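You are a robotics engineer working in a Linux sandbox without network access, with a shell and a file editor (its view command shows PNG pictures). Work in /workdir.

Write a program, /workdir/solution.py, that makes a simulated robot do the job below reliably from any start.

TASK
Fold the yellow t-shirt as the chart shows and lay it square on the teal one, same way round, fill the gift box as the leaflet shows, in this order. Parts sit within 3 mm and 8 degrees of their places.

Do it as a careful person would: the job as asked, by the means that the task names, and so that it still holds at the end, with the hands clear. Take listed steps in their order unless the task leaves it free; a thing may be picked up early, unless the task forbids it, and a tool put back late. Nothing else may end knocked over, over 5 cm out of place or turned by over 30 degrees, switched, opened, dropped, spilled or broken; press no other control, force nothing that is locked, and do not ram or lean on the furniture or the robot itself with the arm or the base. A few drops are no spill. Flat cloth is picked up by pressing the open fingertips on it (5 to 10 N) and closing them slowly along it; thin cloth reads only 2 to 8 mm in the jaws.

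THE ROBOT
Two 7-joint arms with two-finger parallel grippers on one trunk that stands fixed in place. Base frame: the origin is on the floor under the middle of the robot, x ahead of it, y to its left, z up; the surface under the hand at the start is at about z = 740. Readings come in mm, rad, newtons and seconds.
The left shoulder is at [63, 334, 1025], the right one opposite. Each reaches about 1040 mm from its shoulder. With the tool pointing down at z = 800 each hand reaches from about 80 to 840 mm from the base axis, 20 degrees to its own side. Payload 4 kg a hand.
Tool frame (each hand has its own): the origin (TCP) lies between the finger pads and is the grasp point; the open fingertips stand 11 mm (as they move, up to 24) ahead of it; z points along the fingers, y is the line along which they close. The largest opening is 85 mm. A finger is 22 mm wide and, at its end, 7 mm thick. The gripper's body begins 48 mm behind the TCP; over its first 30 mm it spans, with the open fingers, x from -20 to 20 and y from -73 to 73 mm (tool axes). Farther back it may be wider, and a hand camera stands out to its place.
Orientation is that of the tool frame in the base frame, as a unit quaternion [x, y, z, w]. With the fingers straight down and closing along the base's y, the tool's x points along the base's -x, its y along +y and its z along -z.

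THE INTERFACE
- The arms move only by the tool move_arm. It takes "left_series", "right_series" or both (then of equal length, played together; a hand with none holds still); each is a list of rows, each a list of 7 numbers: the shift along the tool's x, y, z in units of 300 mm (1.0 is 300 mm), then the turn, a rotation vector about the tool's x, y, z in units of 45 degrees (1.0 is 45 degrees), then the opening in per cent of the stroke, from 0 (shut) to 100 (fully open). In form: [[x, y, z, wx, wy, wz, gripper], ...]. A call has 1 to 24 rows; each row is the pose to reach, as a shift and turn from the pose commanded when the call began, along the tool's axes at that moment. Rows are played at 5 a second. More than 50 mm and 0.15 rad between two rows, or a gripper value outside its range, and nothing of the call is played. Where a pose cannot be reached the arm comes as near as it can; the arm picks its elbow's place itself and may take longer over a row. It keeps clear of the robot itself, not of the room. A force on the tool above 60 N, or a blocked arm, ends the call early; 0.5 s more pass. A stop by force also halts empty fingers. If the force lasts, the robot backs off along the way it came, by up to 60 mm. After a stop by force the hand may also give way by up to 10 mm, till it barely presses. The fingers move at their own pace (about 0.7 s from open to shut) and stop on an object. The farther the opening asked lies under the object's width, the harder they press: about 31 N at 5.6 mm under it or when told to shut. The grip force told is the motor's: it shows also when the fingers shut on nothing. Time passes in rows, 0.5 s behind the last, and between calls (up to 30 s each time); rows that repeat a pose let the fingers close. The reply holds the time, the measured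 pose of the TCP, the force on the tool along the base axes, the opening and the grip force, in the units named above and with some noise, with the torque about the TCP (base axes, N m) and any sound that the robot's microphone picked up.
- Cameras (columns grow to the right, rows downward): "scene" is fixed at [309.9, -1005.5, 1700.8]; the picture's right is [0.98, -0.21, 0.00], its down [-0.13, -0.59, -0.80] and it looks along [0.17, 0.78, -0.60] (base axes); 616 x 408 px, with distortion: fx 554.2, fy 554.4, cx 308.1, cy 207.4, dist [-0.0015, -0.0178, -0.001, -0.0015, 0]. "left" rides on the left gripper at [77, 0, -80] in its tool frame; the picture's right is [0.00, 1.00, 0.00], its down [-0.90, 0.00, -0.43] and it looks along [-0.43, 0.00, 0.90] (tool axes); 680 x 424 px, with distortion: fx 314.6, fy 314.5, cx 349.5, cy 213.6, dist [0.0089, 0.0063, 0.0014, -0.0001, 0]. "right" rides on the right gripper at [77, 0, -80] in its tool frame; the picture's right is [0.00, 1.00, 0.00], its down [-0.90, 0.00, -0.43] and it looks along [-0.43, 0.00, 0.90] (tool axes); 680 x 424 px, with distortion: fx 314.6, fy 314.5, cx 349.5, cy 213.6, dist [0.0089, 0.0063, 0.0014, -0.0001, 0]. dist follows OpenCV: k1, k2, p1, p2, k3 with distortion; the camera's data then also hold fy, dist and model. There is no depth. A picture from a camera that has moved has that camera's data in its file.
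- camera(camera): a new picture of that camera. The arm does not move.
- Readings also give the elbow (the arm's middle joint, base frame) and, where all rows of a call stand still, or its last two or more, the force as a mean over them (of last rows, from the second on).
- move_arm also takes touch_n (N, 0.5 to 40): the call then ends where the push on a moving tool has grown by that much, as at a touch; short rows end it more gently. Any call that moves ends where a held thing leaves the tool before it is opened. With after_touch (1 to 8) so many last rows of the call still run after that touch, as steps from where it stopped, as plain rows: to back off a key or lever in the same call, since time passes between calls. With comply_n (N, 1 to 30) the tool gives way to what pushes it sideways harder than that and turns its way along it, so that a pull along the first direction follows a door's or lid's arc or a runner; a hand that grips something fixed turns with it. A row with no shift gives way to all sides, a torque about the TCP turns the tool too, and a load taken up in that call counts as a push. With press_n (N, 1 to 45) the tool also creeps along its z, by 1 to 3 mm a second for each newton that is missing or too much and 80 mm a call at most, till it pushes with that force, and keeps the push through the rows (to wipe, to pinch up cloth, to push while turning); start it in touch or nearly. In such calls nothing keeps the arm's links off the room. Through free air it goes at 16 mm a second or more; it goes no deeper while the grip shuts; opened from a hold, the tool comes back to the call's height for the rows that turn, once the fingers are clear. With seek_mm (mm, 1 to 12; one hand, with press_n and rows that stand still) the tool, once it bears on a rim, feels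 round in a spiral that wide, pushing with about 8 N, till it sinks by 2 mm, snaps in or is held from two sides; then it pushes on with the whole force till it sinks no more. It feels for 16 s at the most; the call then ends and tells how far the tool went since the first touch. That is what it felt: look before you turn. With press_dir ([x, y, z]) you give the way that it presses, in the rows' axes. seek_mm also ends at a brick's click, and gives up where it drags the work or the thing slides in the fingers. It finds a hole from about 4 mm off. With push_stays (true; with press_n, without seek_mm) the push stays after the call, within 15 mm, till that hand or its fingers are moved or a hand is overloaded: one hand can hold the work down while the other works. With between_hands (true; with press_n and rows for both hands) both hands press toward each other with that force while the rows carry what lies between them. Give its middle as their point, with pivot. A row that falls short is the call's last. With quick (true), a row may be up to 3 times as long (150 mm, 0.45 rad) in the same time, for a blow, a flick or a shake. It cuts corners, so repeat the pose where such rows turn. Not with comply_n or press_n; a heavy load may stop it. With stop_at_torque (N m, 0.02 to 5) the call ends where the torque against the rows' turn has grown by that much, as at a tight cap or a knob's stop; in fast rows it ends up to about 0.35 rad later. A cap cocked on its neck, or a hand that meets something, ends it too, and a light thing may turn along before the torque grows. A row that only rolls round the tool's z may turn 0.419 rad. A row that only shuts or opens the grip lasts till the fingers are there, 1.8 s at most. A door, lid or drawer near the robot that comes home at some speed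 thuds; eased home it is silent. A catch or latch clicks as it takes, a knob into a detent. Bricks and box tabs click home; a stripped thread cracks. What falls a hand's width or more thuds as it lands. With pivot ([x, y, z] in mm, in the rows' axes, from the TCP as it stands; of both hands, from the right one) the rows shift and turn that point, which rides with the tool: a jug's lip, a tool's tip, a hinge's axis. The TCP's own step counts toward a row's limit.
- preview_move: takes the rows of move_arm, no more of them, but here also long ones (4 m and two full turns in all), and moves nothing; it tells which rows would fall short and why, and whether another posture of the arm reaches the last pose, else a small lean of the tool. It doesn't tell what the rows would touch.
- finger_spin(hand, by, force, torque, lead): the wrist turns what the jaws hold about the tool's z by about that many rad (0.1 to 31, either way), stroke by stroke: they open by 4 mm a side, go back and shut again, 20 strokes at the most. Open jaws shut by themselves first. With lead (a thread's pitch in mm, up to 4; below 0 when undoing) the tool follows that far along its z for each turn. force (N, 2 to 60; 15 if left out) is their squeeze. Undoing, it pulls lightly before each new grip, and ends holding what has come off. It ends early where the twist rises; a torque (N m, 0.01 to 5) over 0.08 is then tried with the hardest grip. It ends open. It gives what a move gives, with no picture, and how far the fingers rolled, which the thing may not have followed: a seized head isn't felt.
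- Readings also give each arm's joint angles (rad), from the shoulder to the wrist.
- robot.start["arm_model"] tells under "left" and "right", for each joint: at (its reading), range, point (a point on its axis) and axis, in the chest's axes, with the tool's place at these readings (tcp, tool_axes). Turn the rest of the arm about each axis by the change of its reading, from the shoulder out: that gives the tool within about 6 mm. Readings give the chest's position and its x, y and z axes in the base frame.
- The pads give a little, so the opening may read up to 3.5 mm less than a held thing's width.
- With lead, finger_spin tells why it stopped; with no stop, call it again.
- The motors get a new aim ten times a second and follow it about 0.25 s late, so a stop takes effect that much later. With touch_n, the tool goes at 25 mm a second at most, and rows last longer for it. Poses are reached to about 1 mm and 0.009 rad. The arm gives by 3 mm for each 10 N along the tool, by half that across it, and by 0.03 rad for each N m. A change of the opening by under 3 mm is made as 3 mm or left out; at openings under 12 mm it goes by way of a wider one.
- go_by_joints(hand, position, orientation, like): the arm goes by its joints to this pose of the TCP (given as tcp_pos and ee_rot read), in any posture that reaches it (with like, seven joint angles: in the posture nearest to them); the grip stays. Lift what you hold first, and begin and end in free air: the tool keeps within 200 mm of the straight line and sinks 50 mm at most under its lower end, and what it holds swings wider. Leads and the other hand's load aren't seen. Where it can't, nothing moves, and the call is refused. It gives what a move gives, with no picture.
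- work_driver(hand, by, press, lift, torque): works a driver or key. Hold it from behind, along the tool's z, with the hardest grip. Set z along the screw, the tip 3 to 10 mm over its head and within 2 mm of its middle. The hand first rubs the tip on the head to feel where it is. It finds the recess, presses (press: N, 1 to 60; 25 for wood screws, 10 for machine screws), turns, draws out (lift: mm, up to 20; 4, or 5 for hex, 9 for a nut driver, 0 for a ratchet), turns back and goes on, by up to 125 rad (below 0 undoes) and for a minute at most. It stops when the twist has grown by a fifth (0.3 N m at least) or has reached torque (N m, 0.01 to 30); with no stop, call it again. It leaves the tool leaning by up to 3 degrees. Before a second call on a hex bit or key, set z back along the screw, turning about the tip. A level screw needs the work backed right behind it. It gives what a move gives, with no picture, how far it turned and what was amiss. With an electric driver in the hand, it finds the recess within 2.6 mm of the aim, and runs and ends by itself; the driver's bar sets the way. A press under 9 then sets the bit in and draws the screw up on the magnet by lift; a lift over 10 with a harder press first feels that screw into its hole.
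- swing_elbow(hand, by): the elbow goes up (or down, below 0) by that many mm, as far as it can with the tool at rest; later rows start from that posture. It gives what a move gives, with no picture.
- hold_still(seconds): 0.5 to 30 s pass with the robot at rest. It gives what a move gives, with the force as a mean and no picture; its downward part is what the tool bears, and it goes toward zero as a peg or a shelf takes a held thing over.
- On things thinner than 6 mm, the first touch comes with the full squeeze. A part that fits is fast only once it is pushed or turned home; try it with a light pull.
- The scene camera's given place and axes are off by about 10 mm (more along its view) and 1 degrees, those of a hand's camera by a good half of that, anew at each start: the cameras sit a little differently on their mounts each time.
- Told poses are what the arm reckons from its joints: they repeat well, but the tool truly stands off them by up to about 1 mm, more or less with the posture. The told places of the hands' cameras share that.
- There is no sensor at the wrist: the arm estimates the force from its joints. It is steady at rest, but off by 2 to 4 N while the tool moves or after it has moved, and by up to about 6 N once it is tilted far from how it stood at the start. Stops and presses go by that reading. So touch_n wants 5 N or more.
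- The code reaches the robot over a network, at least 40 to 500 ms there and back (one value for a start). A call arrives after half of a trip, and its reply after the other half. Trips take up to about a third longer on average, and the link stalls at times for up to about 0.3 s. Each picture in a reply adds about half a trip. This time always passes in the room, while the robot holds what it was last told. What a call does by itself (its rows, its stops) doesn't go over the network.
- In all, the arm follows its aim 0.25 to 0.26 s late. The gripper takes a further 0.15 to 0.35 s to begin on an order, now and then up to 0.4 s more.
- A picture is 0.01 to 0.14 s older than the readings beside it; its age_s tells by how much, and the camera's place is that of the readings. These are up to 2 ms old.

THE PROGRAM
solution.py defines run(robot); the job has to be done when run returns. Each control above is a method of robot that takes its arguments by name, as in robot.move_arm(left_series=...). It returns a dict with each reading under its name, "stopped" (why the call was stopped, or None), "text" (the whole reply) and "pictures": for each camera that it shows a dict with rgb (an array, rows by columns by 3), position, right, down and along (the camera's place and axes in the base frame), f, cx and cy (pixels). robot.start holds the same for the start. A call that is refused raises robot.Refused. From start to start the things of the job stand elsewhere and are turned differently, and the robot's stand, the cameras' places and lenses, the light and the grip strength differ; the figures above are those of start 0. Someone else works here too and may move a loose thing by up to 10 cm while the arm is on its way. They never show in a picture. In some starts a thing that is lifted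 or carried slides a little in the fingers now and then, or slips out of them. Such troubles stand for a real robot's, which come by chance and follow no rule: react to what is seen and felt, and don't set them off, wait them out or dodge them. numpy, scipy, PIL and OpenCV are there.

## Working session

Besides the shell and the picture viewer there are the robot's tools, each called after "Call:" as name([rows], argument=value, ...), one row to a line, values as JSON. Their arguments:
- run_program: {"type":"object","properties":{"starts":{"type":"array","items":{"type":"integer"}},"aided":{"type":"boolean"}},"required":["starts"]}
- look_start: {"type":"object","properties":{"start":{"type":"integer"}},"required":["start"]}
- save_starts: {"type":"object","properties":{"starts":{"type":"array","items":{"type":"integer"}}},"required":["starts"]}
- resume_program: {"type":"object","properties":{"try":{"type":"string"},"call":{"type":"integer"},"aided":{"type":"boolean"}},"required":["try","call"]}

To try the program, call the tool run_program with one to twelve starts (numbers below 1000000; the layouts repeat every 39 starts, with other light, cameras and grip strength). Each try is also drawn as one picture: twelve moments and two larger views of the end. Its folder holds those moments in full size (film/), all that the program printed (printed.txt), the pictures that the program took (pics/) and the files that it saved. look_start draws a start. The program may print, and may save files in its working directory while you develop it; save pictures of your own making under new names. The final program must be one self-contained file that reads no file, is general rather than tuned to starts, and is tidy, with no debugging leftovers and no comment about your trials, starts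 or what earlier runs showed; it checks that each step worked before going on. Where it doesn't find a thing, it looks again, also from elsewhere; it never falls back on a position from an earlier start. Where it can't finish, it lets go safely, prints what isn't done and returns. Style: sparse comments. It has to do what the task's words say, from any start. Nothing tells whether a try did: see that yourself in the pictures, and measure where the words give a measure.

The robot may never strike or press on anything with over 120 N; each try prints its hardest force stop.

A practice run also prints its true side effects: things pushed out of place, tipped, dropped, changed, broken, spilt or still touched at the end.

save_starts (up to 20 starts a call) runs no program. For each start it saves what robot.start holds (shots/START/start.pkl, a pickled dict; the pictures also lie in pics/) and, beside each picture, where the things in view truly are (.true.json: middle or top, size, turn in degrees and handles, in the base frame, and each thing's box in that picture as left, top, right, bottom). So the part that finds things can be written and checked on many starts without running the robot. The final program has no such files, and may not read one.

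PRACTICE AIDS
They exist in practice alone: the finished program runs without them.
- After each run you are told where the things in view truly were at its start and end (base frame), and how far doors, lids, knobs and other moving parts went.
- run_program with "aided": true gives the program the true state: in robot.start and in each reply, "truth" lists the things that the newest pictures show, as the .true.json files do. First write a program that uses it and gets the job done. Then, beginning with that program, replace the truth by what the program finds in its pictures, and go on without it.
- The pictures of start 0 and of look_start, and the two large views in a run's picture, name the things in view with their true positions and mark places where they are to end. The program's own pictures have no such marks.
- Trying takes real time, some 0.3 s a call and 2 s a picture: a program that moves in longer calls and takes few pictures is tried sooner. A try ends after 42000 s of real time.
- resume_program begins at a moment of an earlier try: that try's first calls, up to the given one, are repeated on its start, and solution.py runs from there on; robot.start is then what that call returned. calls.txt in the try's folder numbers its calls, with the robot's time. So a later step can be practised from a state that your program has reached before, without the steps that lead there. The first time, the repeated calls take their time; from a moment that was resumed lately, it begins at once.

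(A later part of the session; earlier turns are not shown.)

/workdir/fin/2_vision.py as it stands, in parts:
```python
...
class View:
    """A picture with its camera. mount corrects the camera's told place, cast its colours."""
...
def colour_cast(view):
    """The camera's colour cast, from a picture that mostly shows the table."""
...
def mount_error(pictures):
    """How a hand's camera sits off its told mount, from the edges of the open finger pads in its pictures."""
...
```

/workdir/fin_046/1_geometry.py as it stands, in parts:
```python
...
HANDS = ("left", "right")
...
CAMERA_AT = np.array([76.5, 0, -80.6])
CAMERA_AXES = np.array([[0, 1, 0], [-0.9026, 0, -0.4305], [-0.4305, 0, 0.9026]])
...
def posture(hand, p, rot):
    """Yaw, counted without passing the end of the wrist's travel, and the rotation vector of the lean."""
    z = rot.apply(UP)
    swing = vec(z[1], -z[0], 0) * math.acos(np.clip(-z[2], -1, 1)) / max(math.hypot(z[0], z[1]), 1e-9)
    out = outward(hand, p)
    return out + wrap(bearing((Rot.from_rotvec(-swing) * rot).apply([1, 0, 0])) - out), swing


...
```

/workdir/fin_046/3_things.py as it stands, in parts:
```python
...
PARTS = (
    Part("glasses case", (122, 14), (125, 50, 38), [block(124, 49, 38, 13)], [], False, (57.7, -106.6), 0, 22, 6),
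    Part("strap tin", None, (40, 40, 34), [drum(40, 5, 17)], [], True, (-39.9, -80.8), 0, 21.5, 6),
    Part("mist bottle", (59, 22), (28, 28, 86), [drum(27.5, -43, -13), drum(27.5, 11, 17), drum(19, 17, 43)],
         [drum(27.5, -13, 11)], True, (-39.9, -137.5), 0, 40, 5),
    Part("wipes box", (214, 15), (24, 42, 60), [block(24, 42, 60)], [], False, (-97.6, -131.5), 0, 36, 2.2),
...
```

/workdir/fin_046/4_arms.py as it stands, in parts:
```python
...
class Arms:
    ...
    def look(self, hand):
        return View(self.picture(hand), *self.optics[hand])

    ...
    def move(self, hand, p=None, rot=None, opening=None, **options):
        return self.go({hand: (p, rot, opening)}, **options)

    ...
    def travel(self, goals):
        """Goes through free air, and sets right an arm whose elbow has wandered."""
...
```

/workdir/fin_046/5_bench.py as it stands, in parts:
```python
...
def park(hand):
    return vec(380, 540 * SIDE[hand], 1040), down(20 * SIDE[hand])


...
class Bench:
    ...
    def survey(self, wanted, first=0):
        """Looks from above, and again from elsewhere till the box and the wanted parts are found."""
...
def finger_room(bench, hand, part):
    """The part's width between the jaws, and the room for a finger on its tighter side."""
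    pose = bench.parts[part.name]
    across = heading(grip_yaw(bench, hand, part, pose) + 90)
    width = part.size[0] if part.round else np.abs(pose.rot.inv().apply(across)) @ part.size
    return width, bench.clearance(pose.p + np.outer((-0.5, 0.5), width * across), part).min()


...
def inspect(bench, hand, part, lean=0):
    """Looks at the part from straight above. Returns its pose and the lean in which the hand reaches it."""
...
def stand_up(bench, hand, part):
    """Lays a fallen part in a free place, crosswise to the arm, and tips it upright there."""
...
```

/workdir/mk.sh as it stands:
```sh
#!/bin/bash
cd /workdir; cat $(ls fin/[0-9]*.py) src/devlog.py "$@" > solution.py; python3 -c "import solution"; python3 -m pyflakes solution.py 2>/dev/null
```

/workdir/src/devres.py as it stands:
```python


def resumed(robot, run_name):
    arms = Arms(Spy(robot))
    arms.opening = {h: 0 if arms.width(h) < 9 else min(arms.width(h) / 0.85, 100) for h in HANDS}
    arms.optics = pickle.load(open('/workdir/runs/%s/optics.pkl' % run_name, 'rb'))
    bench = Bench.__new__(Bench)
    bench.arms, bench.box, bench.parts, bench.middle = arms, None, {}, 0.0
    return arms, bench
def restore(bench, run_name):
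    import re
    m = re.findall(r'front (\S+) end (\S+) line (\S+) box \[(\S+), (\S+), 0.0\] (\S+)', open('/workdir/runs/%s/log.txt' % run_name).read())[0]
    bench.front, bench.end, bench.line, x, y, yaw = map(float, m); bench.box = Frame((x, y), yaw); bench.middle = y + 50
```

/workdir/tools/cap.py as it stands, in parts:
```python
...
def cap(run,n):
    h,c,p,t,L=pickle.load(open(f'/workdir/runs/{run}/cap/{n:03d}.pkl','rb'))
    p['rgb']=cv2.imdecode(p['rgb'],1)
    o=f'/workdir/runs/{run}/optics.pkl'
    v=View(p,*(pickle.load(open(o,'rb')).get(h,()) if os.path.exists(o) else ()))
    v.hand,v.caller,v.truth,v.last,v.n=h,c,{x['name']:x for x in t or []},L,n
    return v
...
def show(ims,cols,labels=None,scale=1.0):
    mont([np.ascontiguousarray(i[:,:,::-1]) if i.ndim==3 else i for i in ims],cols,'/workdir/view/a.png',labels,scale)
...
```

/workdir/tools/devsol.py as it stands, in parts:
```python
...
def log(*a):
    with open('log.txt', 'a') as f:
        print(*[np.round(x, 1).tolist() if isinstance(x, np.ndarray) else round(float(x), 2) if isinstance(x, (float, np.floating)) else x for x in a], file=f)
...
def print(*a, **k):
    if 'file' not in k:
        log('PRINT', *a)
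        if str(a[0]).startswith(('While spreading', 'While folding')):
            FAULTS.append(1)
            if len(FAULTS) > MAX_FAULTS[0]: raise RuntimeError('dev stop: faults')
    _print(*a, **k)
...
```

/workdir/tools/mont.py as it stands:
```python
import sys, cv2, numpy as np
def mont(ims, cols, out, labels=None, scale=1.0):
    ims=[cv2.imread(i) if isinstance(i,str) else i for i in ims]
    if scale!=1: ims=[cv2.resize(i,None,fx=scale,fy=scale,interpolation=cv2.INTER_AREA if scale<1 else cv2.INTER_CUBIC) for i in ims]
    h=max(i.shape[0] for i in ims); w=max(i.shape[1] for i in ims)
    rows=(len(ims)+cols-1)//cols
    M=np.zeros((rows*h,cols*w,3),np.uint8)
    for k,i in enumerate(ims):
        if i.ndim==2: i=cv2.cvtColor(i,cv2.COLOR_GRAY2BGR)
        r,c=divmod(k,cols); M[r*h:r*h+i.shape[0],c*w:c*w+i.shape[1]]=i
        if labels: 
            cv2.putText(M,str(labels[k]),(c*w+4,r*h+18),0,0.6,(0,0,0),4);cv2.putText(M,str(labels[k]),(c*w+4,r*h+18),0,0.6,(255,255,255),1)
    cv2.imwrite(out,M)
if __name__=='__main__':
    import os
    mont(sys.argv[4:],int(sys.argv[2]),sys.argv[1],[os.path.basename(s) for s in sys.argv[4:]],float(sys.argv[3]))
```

Call:
run_program(starts=[1018,1020,1022,1025,1028,1031,1032,1033,1034,1035])

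```text
start 1018: the program ran to its end; ended at 540 s after 293 calls; force stops 0; side effects: none; picture: runs/046_start1018/film.png
truly, at the start (base frame, mm): yellow t-shirt middle [681.0, 395.0, 761.0], its own corners (two of the hem, then the upper outer ends) [[645.0, 391.0, 750.0], [671.0, 399.0, 741.0], [703.0, 344.0, 741.0], [603.0, 455.0, 741.0]], the middle of its top edge [717.0, 443.0, 743.0], 22% lying open; small glasses case middle [520.0, 160.0, 759.0], turned -14.0 degrees; strap tin middle [481.0, -353.0, 757.0], turned 14.0 degrees; lens mist bottle middle [381.0, -183.0, 783.0], turned 155.0 degrees; sun stick middle [514.0, -136.0, 771.0], turned 111.0 degrees; wipes box middle [524.0, -195.0, 770.0], turned 111.0 degrees; folded teal t-shirt middle [717.0, -75.0, 754.0], turned -90.0 degrees
truly, at the end (base frame, mm): yellow t-shirt middle [712.0, -74.0, 778.0], its own corners (two of the hem, then the upper outer ends) [[800.0, -28.0, 773.0], [783.0, -115.0, 769.0], [765.0, -139.0, 778.0], [753.0, -48.0, 777.0]], the middle of its top edge [832.0, -60.0, 765.0], 29% lying open; small glasses case middle [777.0, -238.0, 765.0], turned -90.0 degrees; strap tin middle [680.0, -211.0, 763.0], turned 17.0 degrees; lens mist bottle middle [679.0, -269.0, 789.0], turned 130.0 degrees; sun stick middle [622.0, -207.0, 777.0], turned 178.0 degrees; wipes box middle [623.0, -263.0, 776.0], turned 90.0 degrees; blue cloth middle [666.0, -392.0, 762.0], its own corners [[679.0, -445.0, 740.0], [778.0, -397.0, 740.0], [721.0, -446.0, 771.0], [630.0, -325.0, 740.0]], 20% lying open
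Done.

start 1020: the program ran to its end; ended at 726 s after 401 calls; force stops 0; side effects: none; picture: runs/046_start1020/film.png
truly, at the start (base frame, mm): yellow t-shirt middle [632.0, 272.0, 761.0], its own corners (two of the hem, then the upper outer ends) [[597.0, 283.0, 750.0], [625.0, 279.0, 741.0], [632.0, 216.0, 741.0], [585.0, 358.0, 741.0]], the middle of its top edge [684.0, 301.0, 743.0], 23% lying open; small glasses case middle [492.0, 129.0, 759.0], turned 25.0 degrees; strap tin middle [515.0, -291.0, 757.0], turned 128.0 degrees; lens mist bottle middle [477.0, -120.0, 783.0], turned 106.0 degrees; sun stick middle [674.0, 0.0, 771.0], turned -134.0 degrees; wipes box middle [491.0, -26.0, 770.0], turned 130.0 degrees; folded teal t-shirt middle [717.0, -175.0, 754.0], turned -90.0 degrees; gift box middle [720.0, -230.0, 754.0], turned -90.0 degrees; blue cloth middle [666.0, -492.0, 762.0], its own corners [[679.0, -545.0, 740.0], [778.0, -497.0, 740.0], [721.0, -546.0, 771.0], [630.0, -425.0, 740.0]], 20% lying open
truly, at the end (base frame, mm): yellow t-shirt middle [701.0, -174.0, 778.0], its own corners (two of the hem, then the upper outer ends) [[774.0, -96.0, 771.0], [729.0, -250.0, 778.0], [732.0, -223.0, 770.0], [763.0, -180.0, 781.0]], the middle of its top edge [827.0, -171.0, 763.0], 33% lying open; small glasses case middle [762.0, -343.0, 765.0], turned -92.0 degrees; strap tin middle [664.0, -313.0, 763.0], turned 135.0 degrees; lens mist bottle middle [663.0, -370.0, 789.0], turned -100.0 degrees; sun stick middle [607.0, -306.0, 777.0], turned -22.0 degrees; wipes box middle [606.0, -362.0, 776.0], turned 88.0 degrees; blue cloth middle [666.0, -492.0, 762.0], its own corners [[679.0, -545.0, 740.0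], [778.0, -497.0, 740.0], [721.0, -546.0, 771.0], [630.0, -425.0, 740.0]], 20% lying open
While filling the box: stopped in row 3 (right hand): the held thing left the tool; the commanded pose is now the measured one
Done.

start 1022: the program ran to its end; ended at 1555 s after 902 calls; force stops 0; side effects: none; picture: runs/046_start1022/film.png
truly, at the start (base frame, mm): yellow t-shirt middle [754.0, 327.0, 761.0], its own corners (two of the hem, then the upper outer ends) [[719.0, 330.0, 751.0], [746.0, 332.0, 741.0], [766.0, 272.0, 741.0], [691.0, 402.0, 741.0]], the middle of its top edge [800.0, 366.0, 743.0], 23% lying open; small glasses case middle [542.0, -31.0, 759.0], turned 0.0 degrees; strap tin middle [572.0, 94.0, 757.0], turned 132.0 degrees; lens mist bottle middle [469.0, -181.0, 783.0], turned -117.0 degrees; sun stick middle [552.0, -165.0, 771.0], turned -98.0 degrees; wipes box middle [443.0, -10.0, 770.0], turned 173.0 degrees; gift box middle [720.0, -130.0, 754.0], turned -90.0 degrees; folded teal t-shirt middle [717.0, -75.0, 754.0], turned -90.0 degrees; blue cloth middle [666.0, -392.0, 762.0], its own corners [[679.0, -445.0, 740.0], [778.0, -397.0, 740.0], [721.0, -446.0, 771.0], [630.0, -325.0, 740.0]], 20% lying open
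truly, at the end (base frame, mm): yellow t-shirt middle [714.0, -73.0, 778.0], its own corners (two of the hem, then the upper outer ends) [[788.0, -31.0, 767.0], [775.0, -117.0, 776.0], [734.0, -115.0, 783.0], [775.0, -10.0, 774.0]], the middle of its top edge [840.0, -80.0, 760.0], 28% lying open; small glasses case middle [780.0, -237.0, 765.0], turned -90.0 degrees; strap tin middle [683.0, -212.0, 763.0], turned 63.0 degrees; lens mist bottle middle [683.0, -269.0, 789.0], turned -136.0 degrees; sun stick middle [552.0, -165.0, 771.0], turned -98.0 degrees; wipes box middle [390.0, -659.0, 770.0], turned 137.0 degrees; blue cloth middle [666.0, -392.0, 762.0], its own corners [[679.0, -445.0, 740.0], [778.0, -397.0, 740.0], [721.0, -446.0, 771.0], [630.0, -325.0, 740.0]], 20% lying open
While clearing the table: stopped in row 4 (right hand): the held thing left the tool; the commanded pose is now the measured one
While folding the shirt: the shirt could not be spread out
While filling the box: stopped in row 5 (right hand): the held thing left the tool; the commanded pose is now the measured one
While filling the box: the wipes box is not where it was seen
While filling the box: the wipes box was not found
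While filling the box: the wipes box was not found
While filling the box: the wipes box was not found
While filling the box: the wipes box was not found
Not done: the wipes box is not in its pocket; the sun stick is not in its pocket

start 1025: the program ran to its end; ended at 569 s after 333 calls; force stops 0; side effects: none; picture: runs/046_start1025/film.png
truly, at the start (base frame, mm): yellow t-shirt middle [642.0, 255.0, 761.0], its own corners (two of the hem, then the upper outer ends) [[607.0, 266.0, 751.0], [635.0, 262.0, 741.0], [642.0, 199.0, 741.0], [595.0, 341.0, 741.0]], the middle of its top edge [694.0, 284.0, 743.0], 23% lying open; small glasses case middle [336.0, 40.0, 759.0], turned -170.0 degrees; strap tin middle [564.0, 59.0, 757.0], turned -154.0 degrees; lens mist bottle middle [376.0, -225.0, 783.0], turned -38.0 degrees; sun stick middle [489.0, -375.0, 771.0], turned -119.0 degrees; wipes box middle [494.0, -5.0, 770.0], turned 90.0 degrees; gift box middle [670.0, -180.0, 754.0], turned -90.0 degrees; folded teal t-shirt middle [667.0, -125.0, 754.0], turned -90.0 degrees; blue cloth middle [616.0, -442.0, 762.0], its own corners [[629.0, -495.0, 740.0], [728.0, -447.0, 740.0], [671.0, -496.0, 771.0], [580.0, -375.0, 740.0]], 20% lying open; gift box leaflet middle [901.0, -170.0, 873.0], turned -90.0 degrees
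truly, at the end (base frame, mm): yellow t-shirt middle [661.0, -122.0, 776.0], its own corners (two of the hem, then the upper outer ends) [[741.0, -83.0, 776.0], [739.0, -166.0, 776.0], [697.0, -163.0, 775.0], [657.0, -101.0, 774.0]], the middle of its top edge [785.0, -112.0, 765.0], 30% lying open; small glasses case middle [730.0, -286.0, 765.0], turned 90.0 degrees; strap tin middle [633.0, -261.0, 763.0], turned 153.0 degrees; lens mist bottle middle [633.0, -319.0, 789.0], turned -56.0 degrees; sun stick middle [575.0, -257.0, 777.0], turned -23.0 degrees; wipes box middle [576.0, -314.0, 776.0], turned 90.0 degrees; blue cloth middle [616.0, -442.0, 762.0], its own corners [[629.0, -495.0, 740.0], [728.0, -447.0, 740.0], [671.0, -496.0, 771.0], [580.0, -375.0, 740.0]], 20% lying open
Done.

start 1028: the program ran to its end; ended at 640 s after 386 calls; force stops 0; side effects: none; picture: runs/046_start1028/film.png
truly, at the start (base frame, mm): yellow t-shirt middle [708.0, 425.0, 761.0], its own corners (two of the hem, then the upper outer ends) [[674.0, 416.0, 750.0], [699.0, 427.0, 741.0], [739.0, 378.0, 741.0], [623.0, 473.0, 741.0]], the middle of its top edge [737.0, 478.0, 743.0], 23% lying open; small glasses case middle [420.0, -8.0, 759.0], turned 94.0 degrees; strap tin middle [419.0, -189.0, 757.0], turned -175.0 degrees; lens mist bottle middle [517.0, -170.0, 783.0], turned -118.0 degrees; sun stick middle [432.0, -122.0, 771.0], turned 3.0 degrees; wipes box middle [488.0, 141.0, 770.0], turned -170.0 degrees; gift box middle [720.0, -80.0, 754.0], turned -90.0 degrees; folded teal t-shirt middle [717.0, -25.0, 754.0], turned -90.0 degrees
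truly, at the end (base frame, mm): yellow t-shirt middle [710.0, -26.0, 777.0], its own corners (two of the hem, then the upper outer ends) [[777.0, 28.0, 772.0], [792.0, -63.0, 770.0], [729.0, -54.0, 776.0], [753.0, 23.0, 781.0]], the middle of its top edge [833.0, -32.0, 765.0], 29% lying open; small glasses case middle [778.0, -187.0, 765.0], turned 90.0 degrees; strap tin middle [680.0, -161.0, 763.0], turned 148.0 degrees; lens mist bottle middle [679.0, -218.0, 789.0], turned -138.0 degrees; sun stick middle [621.0, -156.0, 777.0], turned 63.0 degrees; wipes box middle [623.0, -212.0, 776.0], turned 90.0 degrees; blue cloth middle [666.0, -342.0, 762.0], its own corners [[679.0, -395.0, 740.0], [778.0, -347.0, 740.0], [721.0, -396.0, 771.0], [630.0, -275.0, 740.0]], 20% lying open
While clearing the table: stopped in row 4 (right hand): the held thing left the tool; the commanded pose is now the measured one
While filling the box: the wipes box was not found
Done.

start 1031: the program ran to its end; ended at 514 s after 305 calls; force stops 0; side effects: none; picture: runs/046_start1031/film.png
truly, at the start (base frame, mm): yellow t-shirt middle [670.0, 432.0, 761.0], its own corners (two of the hem, then the upper outer ends) [[636.0, 442.0, 750.0], [663.0, 439.0, 741.0], [673.0, 376.0, 741.0], [621.0, 516.0, 741.0]], the middle of its top edge [722.0, 463.0, 743.0], 22% lying open; small glasses case middle [422.0, -51.0, 759.0], turned 120.0 degrees; strap tin middle [499.0, -333.0, 757.0], turned -8.0 degrees; lens mist bottle middle [471.0, -200.0, 783.0], turned -4.0 degrees; sun stick middle [355.0, -210.0, 771.0], turned -76.0 degrees; wipes box middle [551.0, 162.0, 770.0], turned 112.0 degrees; blue cloth middle [616.0, -342.0, 762.0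], its own corners [[629.0, -395.0, 740.0], [728.0, -347.0, 740.0], [671.0, -396.0, 771.0], [580.0, -275.0, 740.0]], 20% lying open; gift box middle [670.0, -80.0, 754.0], turned -90.0 degrees; folded teal t-shirt middle [667.0, -25.0, 754.0], turned -90.0 degrees
truly, at the end (base frame, mm): yellow t-shirt middle [670.0, 432.0, 761.0], its own corners (two of the hem, then the upper outer ends) [[636.0, 442.0, 750.0], [663.0, 439.0, 741.0], [673.0, 376.0, 741.0], [621.0, 516.0, 741.0]], the middle of its top edge [722.0, 463.0, 743.0], 22% lying open; small glasses case middle [422.0, -51.0, 759.0], turned 120.0 degrees; strap tin middle [499.0, -333.0, 757.0], turned -8.0 degrees; lens mist bottle middle [471.0, -200.0, 783.0], turned -4.0 degrees; sun stick middle [355.0, -210.0, 771.0], turned -76.0 degrees; wipes box middle [525.0, 122.0, 752.0], turned 107.0 degrees; blue cloth middle [616.0, -342.0, 762.0], its own corners [[629.0, -395.0, 740.0], [728.0, -347.0, 740.0], [671.0, -396.0, 771.0], [580.0, -275.0, 740.0]], 20% lying open
While clearing the table: stopped in row 5 (left hand): the held thing left the tool; the commanded pose is now the measured one
While clearing the table: the wipes box could not be gripped
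While clearing the table: the wipes box could not be gripped
While folding the shirt: the table could not be cleared
While clearing the table: the wipes box could not be gripped
While clearing the table: the wipes box could not be gripped
While clearing the table: the wipes box could not be gripped
While folding the shirt: the table could not be cleared
While clearing the table: the wipes box could not be gripped
While clearing the table: the wipes box could not be gripped
While clearing the table: the wipes box could not be gripped
While folding the shirt: the table could not be cleared
Stopped: the shirt could not be folded
Not done: the shirt is not folded neatly on the teal one; the glasses case is not in its pocket; the strap tin is not in its pocket; the mist bottle is not in its pocket; the wipes box is not in its pocket; the sun stick is not in its pocket

start 1032: the program ran to its end; ended at 659 s after 336 calls; force stops 0; side effects: none; picture: runs/046_start1032/film.png
truly, at the start (base frame, mm): yellow t-shirt middle [620.0, 340.0, 761.0], its own corners (two of the hem, then the upper outer ends) [[585.0, 347.0, 751.0], [612.0, 346.0, 741.0], [628.0, 285.0, 741.0], [563.0, 420.0, 741.0]], the middle of its top edge [669.0, 376.0, 743.0], 23% lying open; small glasses case middle [438.0, -64.0, 759.0], turned -129.0 degrees; strap tin middle [480.0, -278.0, 757.0], turned -38.0 degrees; lens mist bottle middle [509.0, -350.0, 783.0], turned -159.0 degrees; sun stick middle [419.0, -164.0, 771.0], turned -171.0 degrees; wipes box middle [584.0, 159.0, 770.0], turned -92.0 degrees; blue cloth middle [666.0, -392.0, 762.0], its own corners [[679.0, -445.0, 740.0], [778.0, -397.0, 740.0], [721.0, -446.0, 771.0], [630.0, -325.0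, 740.0]], 20% lying open; gift box middle [720.0, -130.0, 754.0], turned -90.0 degrees; folded teal t-shirt middle [717.0, -75.0, 754.0], turned -90.0 degrees
truly, at the end (base frame, mm): yellow t-shirt middle [711.0, -73.0, 777.0], its own corners (two of the hem, then the upper outer ends) [[787.0, -25.0, 770.0], [792.0, -124.0, 770.0], [734.0, -121.0, 781.0], [757.0, -61.0, 770.0]], the middle of its top edge [835.0, -68.0, 765.0], 30% lying open; small glasses case middle [780.0, -236.0, 765.0], turned -90.0 degrees; strap tin middle [681.0, -211.0, 763.0], turned -11.0 degrees; lens mist bottle middle [682.0, -268.0, 789.0], turned -155.0 degrees; sun stick middle [623.0, -206.0, 777.0], turned -105.0 degrees; wipes box middle [623.0, -262.0, 776.0], turned -90.0 degrees; blue cloth middle [666.0, -392.0, 762.0], its own corners [[679.0, -445.0, 740.0], [778.0, -397.0, 740.0], [721.0, -446.0, 771.0], [630.0, -325.0, 740.0]], 20% lying open
While clearing the table: a pose was out of reach
Done.

start 1033: the program ran to its end; ended at 486 s after 287 calls; force stops 0; side effects: none; picture: runs/046_start1033/film.png
truly, at the start (base frame, mm): yellow t-shirt middle [595.0, 312.0, 761.0], its own corners (two of the hem, then the upper outer ends) [[560.0, 320.0, 750.0], [587.0, 318.0, 741.0], [601.0, 257.0, 741.0], [540.0, 393.0, 741.0]], the middle of its top edge [644.0, 346.0, 743.0], 23% lying open; small glasses case middle [408.0, -113.0, 759.0], turned -2.0 degrees; strap tin middle [334.0, -164.0, 757.0], turned -147.0 degrees; lens mist bottle middle [479.0, -352.0, 783.0], turned -122.0 degrees; sun stick middle [369.0, -301.0, 771.0], turned -170.0 degrees; wipes box middle [477.0, 102.0, 770.0], turned 132.0 degrees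; blue cloth middle [616.0, -442.0, 762.0], its own corners [[629.0, -495.0, 740.0], [728.0, -447.0, 740.0], [671.0, -496.0, 771.0], [580.0, -375.0, 740.0]], 20% lying open; gift box middle [670.0, -180.0, 754.0], turned -90.0 degrees; folded teal t-shirt middle [667.0, -125.0, 754.0], turned -90.0 degrees
truly, at the end (base frame, mm): yellow t-shirt middle [653.0, -127.0, 776.0], its own corners (two of the hem, then the upper outer ends) [[754.0, -78.0, 770.0], [720.0, -191.0, 773.0], [691.0, -180.0, 774.0], [683.0, -153.0, 786.0]], the middle of its top edge [778.0, -123.0, 766.0], 30% lying open; small glasses case middle [729.0, -287.0, 765.0], turned -90.0 degrees; strap tin middle [631.0, -262.0, 763.0], turned -178.0 degrees; lens mist bottle middle [630.0, -318.0, 789.0], turned -118.0 degrees; sun stick middle [572.0, -256.0, 777.0], turned -86.0 degrees; wipes box middle [572.0, -313.0, 776.0], turned 90.0 degrees; blue cloth middle [616.0, -442.0, 762.0], its own corners [[629.0, -495.0, 740.0], [728.0, -447.0, 740.0], [671.0, -496.0, 771.0], [580.0, -375.0, 740.0]], 20% lying open
Done.

start 1034: the program ran to its end; ended at 677 s after 371 calls; force stops 0; side effects: none; picture: runs/046_start1034/film.png
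truly, at the start (base frame, mm): yellow t-shirt middle [736.0, 308.0, 761.0], its own corners (two of the hem, then the upper outer ends) [[703.0, 295.0, 750.0], [726.0, 309.0, 741.0], [772.0, 265.0, 741.0], [646.0, 346.0, 741.0]], the middle of its top edge [759.0, 364.0, 743.0], 22% lying open; small glasses case middle [449.0, 86.0, 759.0], turned 48.0 degrees; strap tin middle [531.0, -96.0, 757.0], turned 176.0 degrees; lens mist bottle middle [395.0, -192.0, 783.0], turned -172.0 degrees; sun stick middle [423.0, -260.0, 771.0], turned 139.0 degrees; wipes box middle [679.0, 139.0, 770.0], turned -66.0 degrees; folded teal t-shirt middle [717.0, -125.0, 754.0], turned -90.0 degrees; gift box middle [720.0, -180.0, 754.0], turned -90.0 degrees; blue cloth middle [666.0, -442.0, 762.0], its own corners [[679.0, -495.0, 740.0], [778.0, -447.0, 740.0], [721.0, -496.0, 771.0], [630.0, -375.0, 740.0]], 20% lying open
truly, at the end (base frame, mm): yellow t-shirt middle [709.0, -126.0, 777.0], its own corners (two of the hem, then the upper outer ends) [[795.0, -100.0, 770.0], [791.0, -166.0, 772.0], [744.0, -148.0, 773.0], [761.0, -54.0, 774.0]], the middle of its top edge [830.0, -139.0, 766.0], 27% lying open; small glasses case middle [778.0, -287.0, 765.0], turned 90.0 degrees; strap tin middle [679.0, -262.0, 763.0], turned 165.0 degrees; lens mist bottle middle [680.0, -319.0, 789.0], turned -149.0 degrees; sun stick middle [621.0, -256.0, 777.0], turned -142.0 degrees; wipes box middle [622.0, -313.0, 776.0], turned -90.0 degrees; blue cloth middle [666.0, -442.0, 762.0], its own corners [[679.0, -495.0, 740.0], [778.0, -447.0, 740.0], [721.0, -496.0, 771.0], [630.0, -375.0, 740.0]], 20% lying open
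Done.

start 1035: the program ran to its end; ended at 1104 s after 624 calls; force stops 0; side effects: none; picture: runs/046_start1035/film.png
truly, at the start (base frame, mm): yellow t-shirt middle [587.0, 306.0, 761.0], its own corners (two of the hem, then the upper outer ends) [[554.0, 293.0, 750.0], [577.0, 307.0, 741.0], [623.0, 263.0, 741.0], [497.0, 344.0, 741.0]], the middle of its top edge [610.0, 362.0, 743.0], 22% lying open; small glasses case middle [356.0, -42.0, 759.0], turned 140.0 degrees; strap tin middle [431.0, -241.0, 757.0], turned 163.0 degrees; lens mist bottle middle [364.0, -307.0, 783.0], turned 71.0 degrees; sun stick middle [476.0, -313.0, 771.0], turned -82.0 degrees; wipes box middle [510.0, 90.0, 770.0], turned 83.0 degrees; blue cloth middle [616.0, -392.0, 762.0], its own corners [[629.0, -445.0, 740.0], [728.0, -397.0, 740.0], [671.0, -446.0, 771.0], [580.0, -325.0, 740.0]], 20% lying open; gift box middle [670.0, -130.0, 754.0], turned -90.0 degrees; folded teal t-shirt middle [667.0, -75.0, 754.0], turned -90.0 degrees
truly, at the end (base frame, mm): yellow t-shirt middle [658.0, -82.0, 777.0], its own corners (two of the hem, then the upper outer ends) [[737.0, -45.0, 771.0], [748.0, -160.0, 769.0], [674.0, -109.0, 770.0], [716.0, -26.0, 776.0]], the middle of its top edge [776.0, -101.0, 766.0], 29% lying open; small glasses case middle [722.0, -245.0, 765.0], turned 89.0 degrees; strap tin middle [625.0, -217.0, 763.0], turned 132.0 degrees; lens mist bottle middle [623.0, -274.0, 789.0], turned -169.0 degrees; sun stick middle [568.0, -211.0, 777.0], turned 4.0 degrees; wipes box middle [565.0, -267.0, 776.0], turned 89.0 degrees; blue cloth middle [616.0, -392.0, 762.0], its own corners [[629.0, -445.0, 740.0],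 [728.0, -397.0, 740.0], [671.0, -446.0, 771.0], [580.0, -325.0, 740.0]], 20% lying open
While filling the box: the strap tin is not where it was seen
While filling the box: the mist bottle did not go into its pocket
While filling the box: stopped in row 4 (right hand): the held thing left the tool; the commanded pose is now the measured one
Done.
```

```bash
cd /workdir; cat tools/cap.py; ls runs/046_start1031 runs/046_start1031/pics | head -60 | tr '\n' ' '; cat runs/046_start1031/pics/003_left.json; head -40 runs/046_start1031/calls.txt | tr '\n' ';'
```

```text
import os,sys,time; sys.path.insert(0,'/workdir/tools')
from lib import *
from mont import mont
exec(''.join(open(f).read() for f in sorted(glob.glob('/workdir/fin/[0-9]*.py'))))
np.set_printoptions(precision=1,suppress=True,linewidth=200)
def cap(run,n):
    h,c,p,t,L=pickle.load(open(f'/workdir/runs/{run}/cap/{n:03d}.pkl','rb'))
    p['rgb']=cv2.imdecode(p['rgb'],1)
    o=f'/workdir/runs/{run}/optics.pkl'
    v=View(p,*(pickle.load(open(o,'rb')).get(h,()) if os.path.exists(o) else ()))
    v.hand,v.caller,v.truth,v.last,v.n=h,c,{x['name']:x for x in t or []},L,n
    return v
def caps(run,key=''):
    out=[]
    for f in sorted(glob.glob(f'/workdir/runs/{run}/cap/*.pkl')):
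        if key in pickle.load(open(f,'rb'))[1]: out.append(cap(run,int(os.path.basename(f)[:-4])))
    return out
def show(ims,cols,labels=None,scale=1.0):
    mont([np.ascontiguousarray(i[:,:,::-1]) if i.ndim==3 else i for i in ims],cols,'/workdir/view/a.png',labels,scale)
import os
if __name__=='__main__' and len(sys.argv)>3:
    run,cols,scale=sys.argv[1],int(sys.argv[2]),float(sys.argv[3])
    vs=sum([[cap(run,int(a))] if a.isdigit() else caps(run,a) for a in sys.argv[4:]],[])
    show([v.rgb for v in vs],cols,['%d %s %s'%(v.n,v.hand[0],v.caller.split('<')[0]) for v in vs],scale)
runs/046_start1031: calls.txt film film.png pics printed.txt solution.py  runs/046_start1031/pics: 000_left.json 000_left.png 000_right.json 000_right.png 000_scene.json 000_scene.png 003_left.json 003_left.png 006_right.json 006_right.png 008_left.json 008_left.png 010_right.json 010_right.png 012_left.json 012_left.png 013_right.json 013_right.png 016_left.json 016_left.png 017_right.json 017_right.png 021_left.json 021_left.png 032_left.json 032_left.png 033_right.json 033_right.png 039_right.json 039_right.png 046_right.json 046_right.png 053_right.json 053_right.png 061_right.json 061_right.png 069_right.json 069_right.png 076_left.json 076_left.png 077_right.json 077_right.png 082_right.json 082_right.png 089_right.json 089_right.png 096_right.json 096_right.png 103_right.json 103_right.png 110_right.json {"position": [500.0, 163.4, 1379.9], "right": [-0.0005, -1.0, -0.0017], "down": [-0.9991, 0.0006, -0.0423], "along": [0.0423, 0.0017, -0.9991], "f": 314.6, "cx": 349.5, "cy": 213.6, "fy": 314.5, "dist": [0.0089, 0.0063, 0.0014, -0.0001, 0], "model": "radial", "age_s": 0.075}1 9.7 s go_by_joints;2 9.8 s camera;3 19.5 s go_by_joints;4 19.7 s camera;5 20.8 s move_arm;6 21.0 s camera;7 22.2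 s move_arm;8 22.3 s camera;9 24.3 s move_arm;10 24.5 s camera;11 24.8 s camera;12 26.1 s move_arm;13 26.2 s camera;14 26.5 s camera;15 32.4 s move_arm;16 35.1 s move_arm;17 35.2 s camera;18 36.9 s move_arm;19 39.6 s move_arm;20 41.1 s move_arm;21 42.4 s move_arm;22 43.6 s move_arm;23 45.1 s move_arm;24 46.7 s move_arm;25 49.3 s move_arm;26 49.5 s camera;27 49.8 s camera;28 55.9 s move_arm;29 58.7 s go_by_joints;30 62.5 s move_arm;31 62.7 s camera;32 64.2 s move_arm;33 66.9 s move_arm;34 67.7 s move_arm;35 69.4 s move_arm;36 71.0 s move_arm;37 71.1 s camera;38 72.6 s move_arm;39 75.2 s move_arm;40 76.1 s move_arm;
```

View /workdir/runs/046_start1031/film.png

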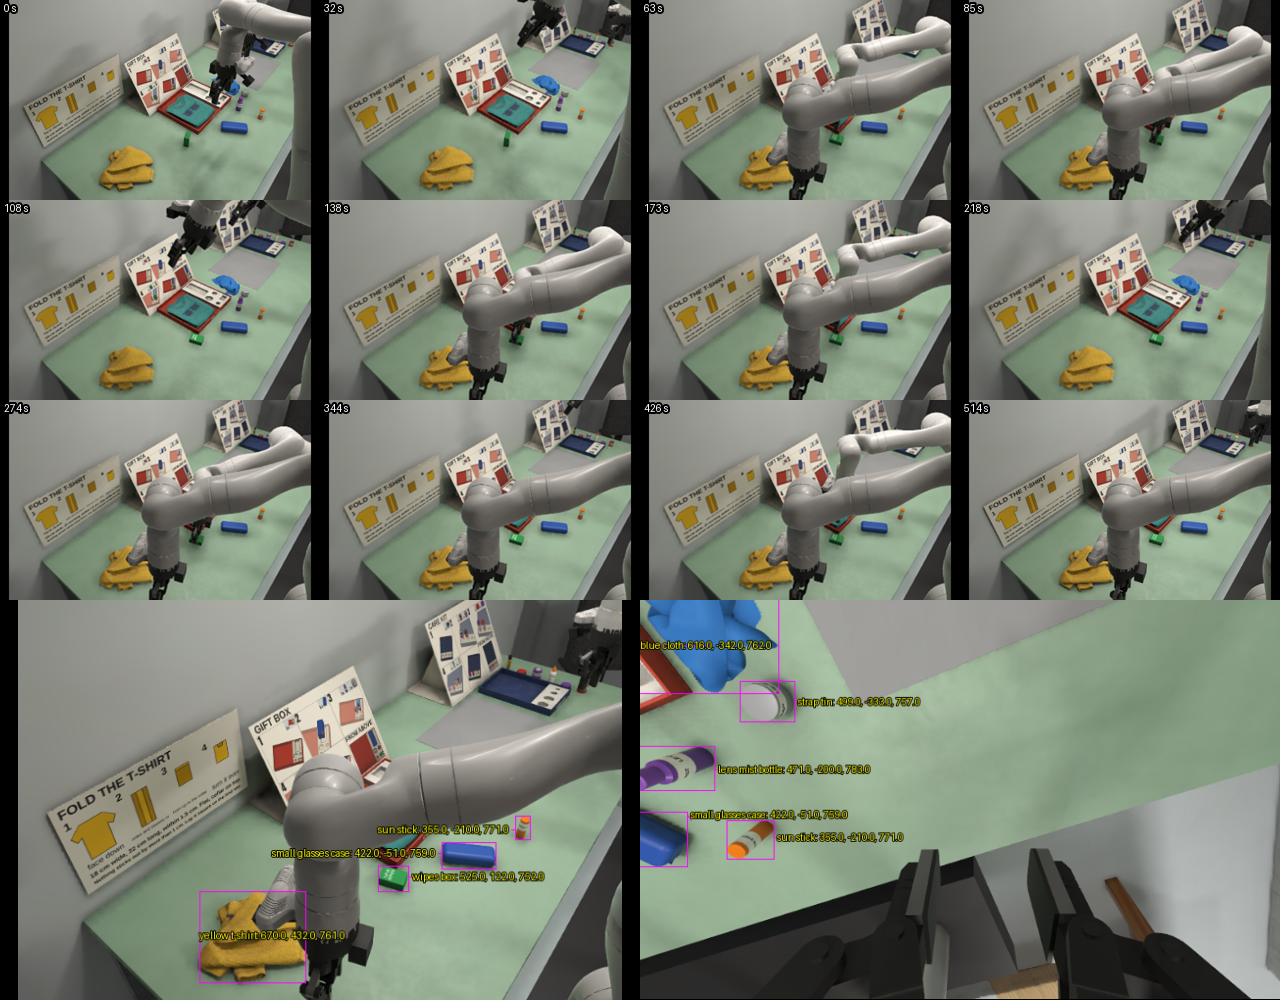

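```bash
cd /workdir && cat > tools/pic.py <<'EOF'
exec(open('/workdir/tools/cap.py').read().split("import os\nif __name__")[0])
import json,functools
def rawpic(f):
    p=json.load(open(f[:-4]+'.json')); p['rgb']=cv2.imread(f)[:,:,::-1].copy(); return p
@functools.lru_cache(None)
def index(run):
    fs=sorted((f for f in glob.glob(f'/workdir/runs/{run}/pics/*.png') if not os.path.basename(f).startswith('000')),key=lambda f:int(os.path.basename(f).split('_')[0]))
    calls=[l.split() for l in open(f'/workdir/runs/{run}/calls.txt') if 'camera' in l]
    return {int(c[0]):(f,f.split('_')[-1][:-4],float(c[1])) for c,f in zip(calls,fs)}
@functools.lru_cache(None)
def optics(run):
    o={}
    for h in HANDS:
        t=[rawpic(f'/workdir/runs/{run}/pics/000_{h}.png')]+[rawpic(f) for f,hh,_ in list(index(run).values())[:4] if hh==h]
        o[h]=mount_error(t),colour_cast(View(t[-1]))
    pickle.dump(o,open(f'/workdir/runs/{run}/optics.pkl','wb')) if os.access(f'/workdir/runs/{run}',os.W_OK) else None
    os.makedirs('/workdir/data/optics',exist_ok=True); pickle.dump(o,open(f'/workdir/data/optics/{run}.pkl','wb'))
    return o
def pic(run,n):
    f,h,t=index(run)[n]; v=View(rawpic(f),*optics(run)[h]); v.hand,v.n,v.t=h,n,t
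    R=v.told_axes.T@CAMERA_AXES; v.rot=Rot.from_matrix(R); v.tcp=v.told_eye-v.rot.apply(CAMERA_AT); return v
def label(v):
    y,s=posture(v.hand,v.tcp,v.rot); return '%d %s t%d %s y%d l%d'%(v.n,v.hand[0],v.t,v.tcp.round().astype(int).tolist(),y,round(math.degrees(np.linalg.norm(s))))
if __name__=='__main__' and len(sys.argv)>3:
    run,cols,scale=sys.argv[1],int(sys.argv[2]),float(sys.argv[3]); ns=[]
    for a in sys.argv[4:]:
        lo,hi=(a.split('-')*2)[:2]; ns+=[n for n in index(run) if int(lo)<=n<=int(hi)]
    vs=[pic(run,n) for n in ns]
    if scale: show([v.rgb for v in vs],cols,[label(v) for v in vs],scale)
    else: print(' | '.join(label(v) for v in vs))
EOF
rm -f view/a.png; python3 tools/pic.py 046_start1031 3 0.7 17 31 37 43 49 55
```

```text
(no output)
```

View /workdir/view/a.png

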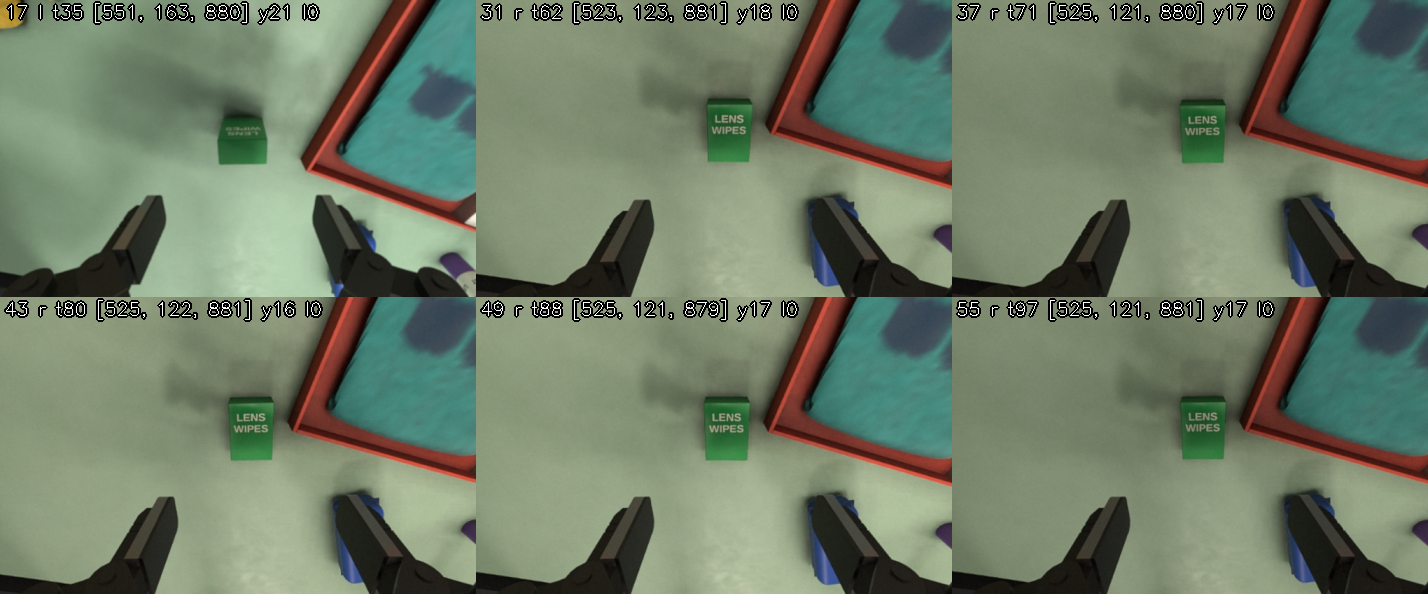

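```bash
cd /workdir && ls runs/046_start1031/ data/optics; cat > src/d47.py <<'EOF'
def run(robot):
    arms, bench = resumed(robot, '046_start1031')
    bench.middle = -30
    bench.survey(PARTS)
    part = PARTS[3]
    arms.travel({'left': park('left')})
    inspect(bench, 'right', part)
    log('room', finger_room(bench, 'right', part), bench.box.origin, bench.box.yaw)
    def lower(arms, hand, p, step, force=7):
        r = arms.move(hand, p, step=step, touch_n=force); arms.look(hand); return r
    globals()['lower'] = lower
    stand_up(bench, 'right', part)
EOF
sed -i "s#'/workdir/runs/%s/optics.pkl' % run_name#('/workdir/runs/%s/optics.pkl' if os.path.exists('/workdir/runs/%s/optics.pkl' % run_name) else '/workdir/data/optics/%s.pkl') % run_name#" src/devres.py; ./mk.sh src/devfull.py src/devres.py src/d47.py
```

```text
data/optics:
046_start1031.pkl

runs/046_start1031/:
calls.txt
film
film.png
optics.pkl
pics
printed.txt
solution.py
```

Call:
resume_program(try="046_start1031", call=27, aided=true)

```text
start 1031: the program ran to its end; ended at 67 s after 11 calls; force stops 0; side effects: none; picture: runs/047_start1031/film.png
truly, at the start (base frame, mm): yellow t-shirt middle [670.0, 432.0, 761.0], its own corners (two of the hem, then the upper outer ends) [[636.0, 442.0, 750.0], [663.0, 439.0, 741.0], [673.0, 376.0, 741.0], [621.0, 516.0, 741.0]], the middle of its top edge [722.0, 463.0, 743.0], 22% lying open; small glasses case middle [422.0, -51.0, 759.0], turned 120.0 degrees; strap tin middle [499.0, -333.0, 757.0], turned -8.0 degrees; lens mist bottle middle [471.0, -200.0, 783.0], turned -4.0 degrees; sun stick middle [355.0, -210.0, 771.0], turned -76.0 degrees; wipes box middle [551.0, 162.0, 770.0], turned 112.0 degrees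; blue cloth middle [616.0, -342.0, 762.0], its own corners [[629.0, -395.0, 740.0], [728.0, -347.0, 740.0], [671.0, -396.0, 771.0], [580.0, -275.0, 740.0]], 20% lying open; gift box middle [670.0, -80.0, 754.0], turned -90.0 degrees; folded teal t-shirt middle [667.0, -25.0, 754.0], turned -90.0 degrees
truly, at the end (base frame, mm): yellow t-shirt middle [670.0, 432.0, 761.0], its own corners (two of the hem, then the upper outer ends) [[636.0, 442.0, 750.0], [663.0, 439.0, 741.0], [673.0, 376.0, 741.0], [621.0, 516.0, 741.0]], the middle of its top edge [722.0, 463.0, 743.0], 22% lying open; small glasses case middle [422.0, -51.0, 759.0], turned 120.0 degrees; strap tin middle [499.0, -333.0, 757.0], turned -8.0 degrees; lens mist bottle middle [471.0, -200.0, 783.0], turned -4.0 degrees; sun stick middle [355.0, -210.0, 771.0], turned -76.0 degrees; wipes box middle [525.0, 122.0, 752.0], turned 107.0 degrees; folded teal t-shirt middle [667.0, -25.0, 754.0], turned -90.0 degrees; gift box middle [670.0, -80.0, 754.0], turned -90.0 degrees; gift box leaflet middle [901.0, -70.0, 873.0], turned -90.0 degrees
```

```bash
cd /workdir && cut -c1-330 runs/047_start1031/log.txt | grep -v "find_part [gsm]"
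```

```text
1 t51 r40 move travel:586<survey:648 | l [520.4, 135.7, 1275.6] F[2, -2, -2] w85.1 g0 e1431 | r [520.0, -194.5, 1276.8] F[-2, -1, 0] w85.1 g0 e1439
2 t51 r41 came survey:649<run:1699 left
3 t51 r41 came survey:649<run:1699 right
    find_box [669.4, -80.2, 0.0] 0.0
    find_part wipes box None err None None 0
    find_part wipes box [524.4, 122.9, 752.0] err [-0.6, 0.9, 0.0] False 0.85
4 t56 r46 move travel:586<run:1701 | l [378.2, 540.4, 1040.2] F[0, 1, -2] w85.1 g0 e1436
5 t60 r48 move hover:726<inspect:740 | r [525.7, 124.2, 881.4] F[0, -2, 1] w85.1 g0 e1265
6 t60 r49 came inspect:741<run:1702 right
    find_part wipes box [524.2, 121.4, 752.0] err [-0.8, -0.6, 0.0] False 0.8
room (np.float64(42.00000000000001), np.float64(18.94329361080786)) [669.4, -80.2, 0.0] 0.0
7 t61 r50 move grasp:766<stand_up:797 | r [525.9, 122.8, 814.3] F[-2, -2, 2] w58.5 g0 e1243
8 t64 r52 move lower:1705<grasp:767 | r [525.4, 122.8, 781.4] F[-2, -2, 2] w58.5 g0 e1228 !! stopped in row 9 (right hand): the force on the tool changed by as much as was asked; the commanded pose now lies on the row's line, as far along as the tool got
9 t64 r53 came lower:1705<grasp:767 right
10 t65 r54 move grasp:771<stand_up:797 | r [525.6, 123.0, 781.5] F[-2, -2, 1] w58.5 g0 e1228
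11 t67 r56 move hover:726<grasp:772 | r [526.0, 122.1, 915.2] F[-3, -2, -1] w58.5 g0 e1274
```

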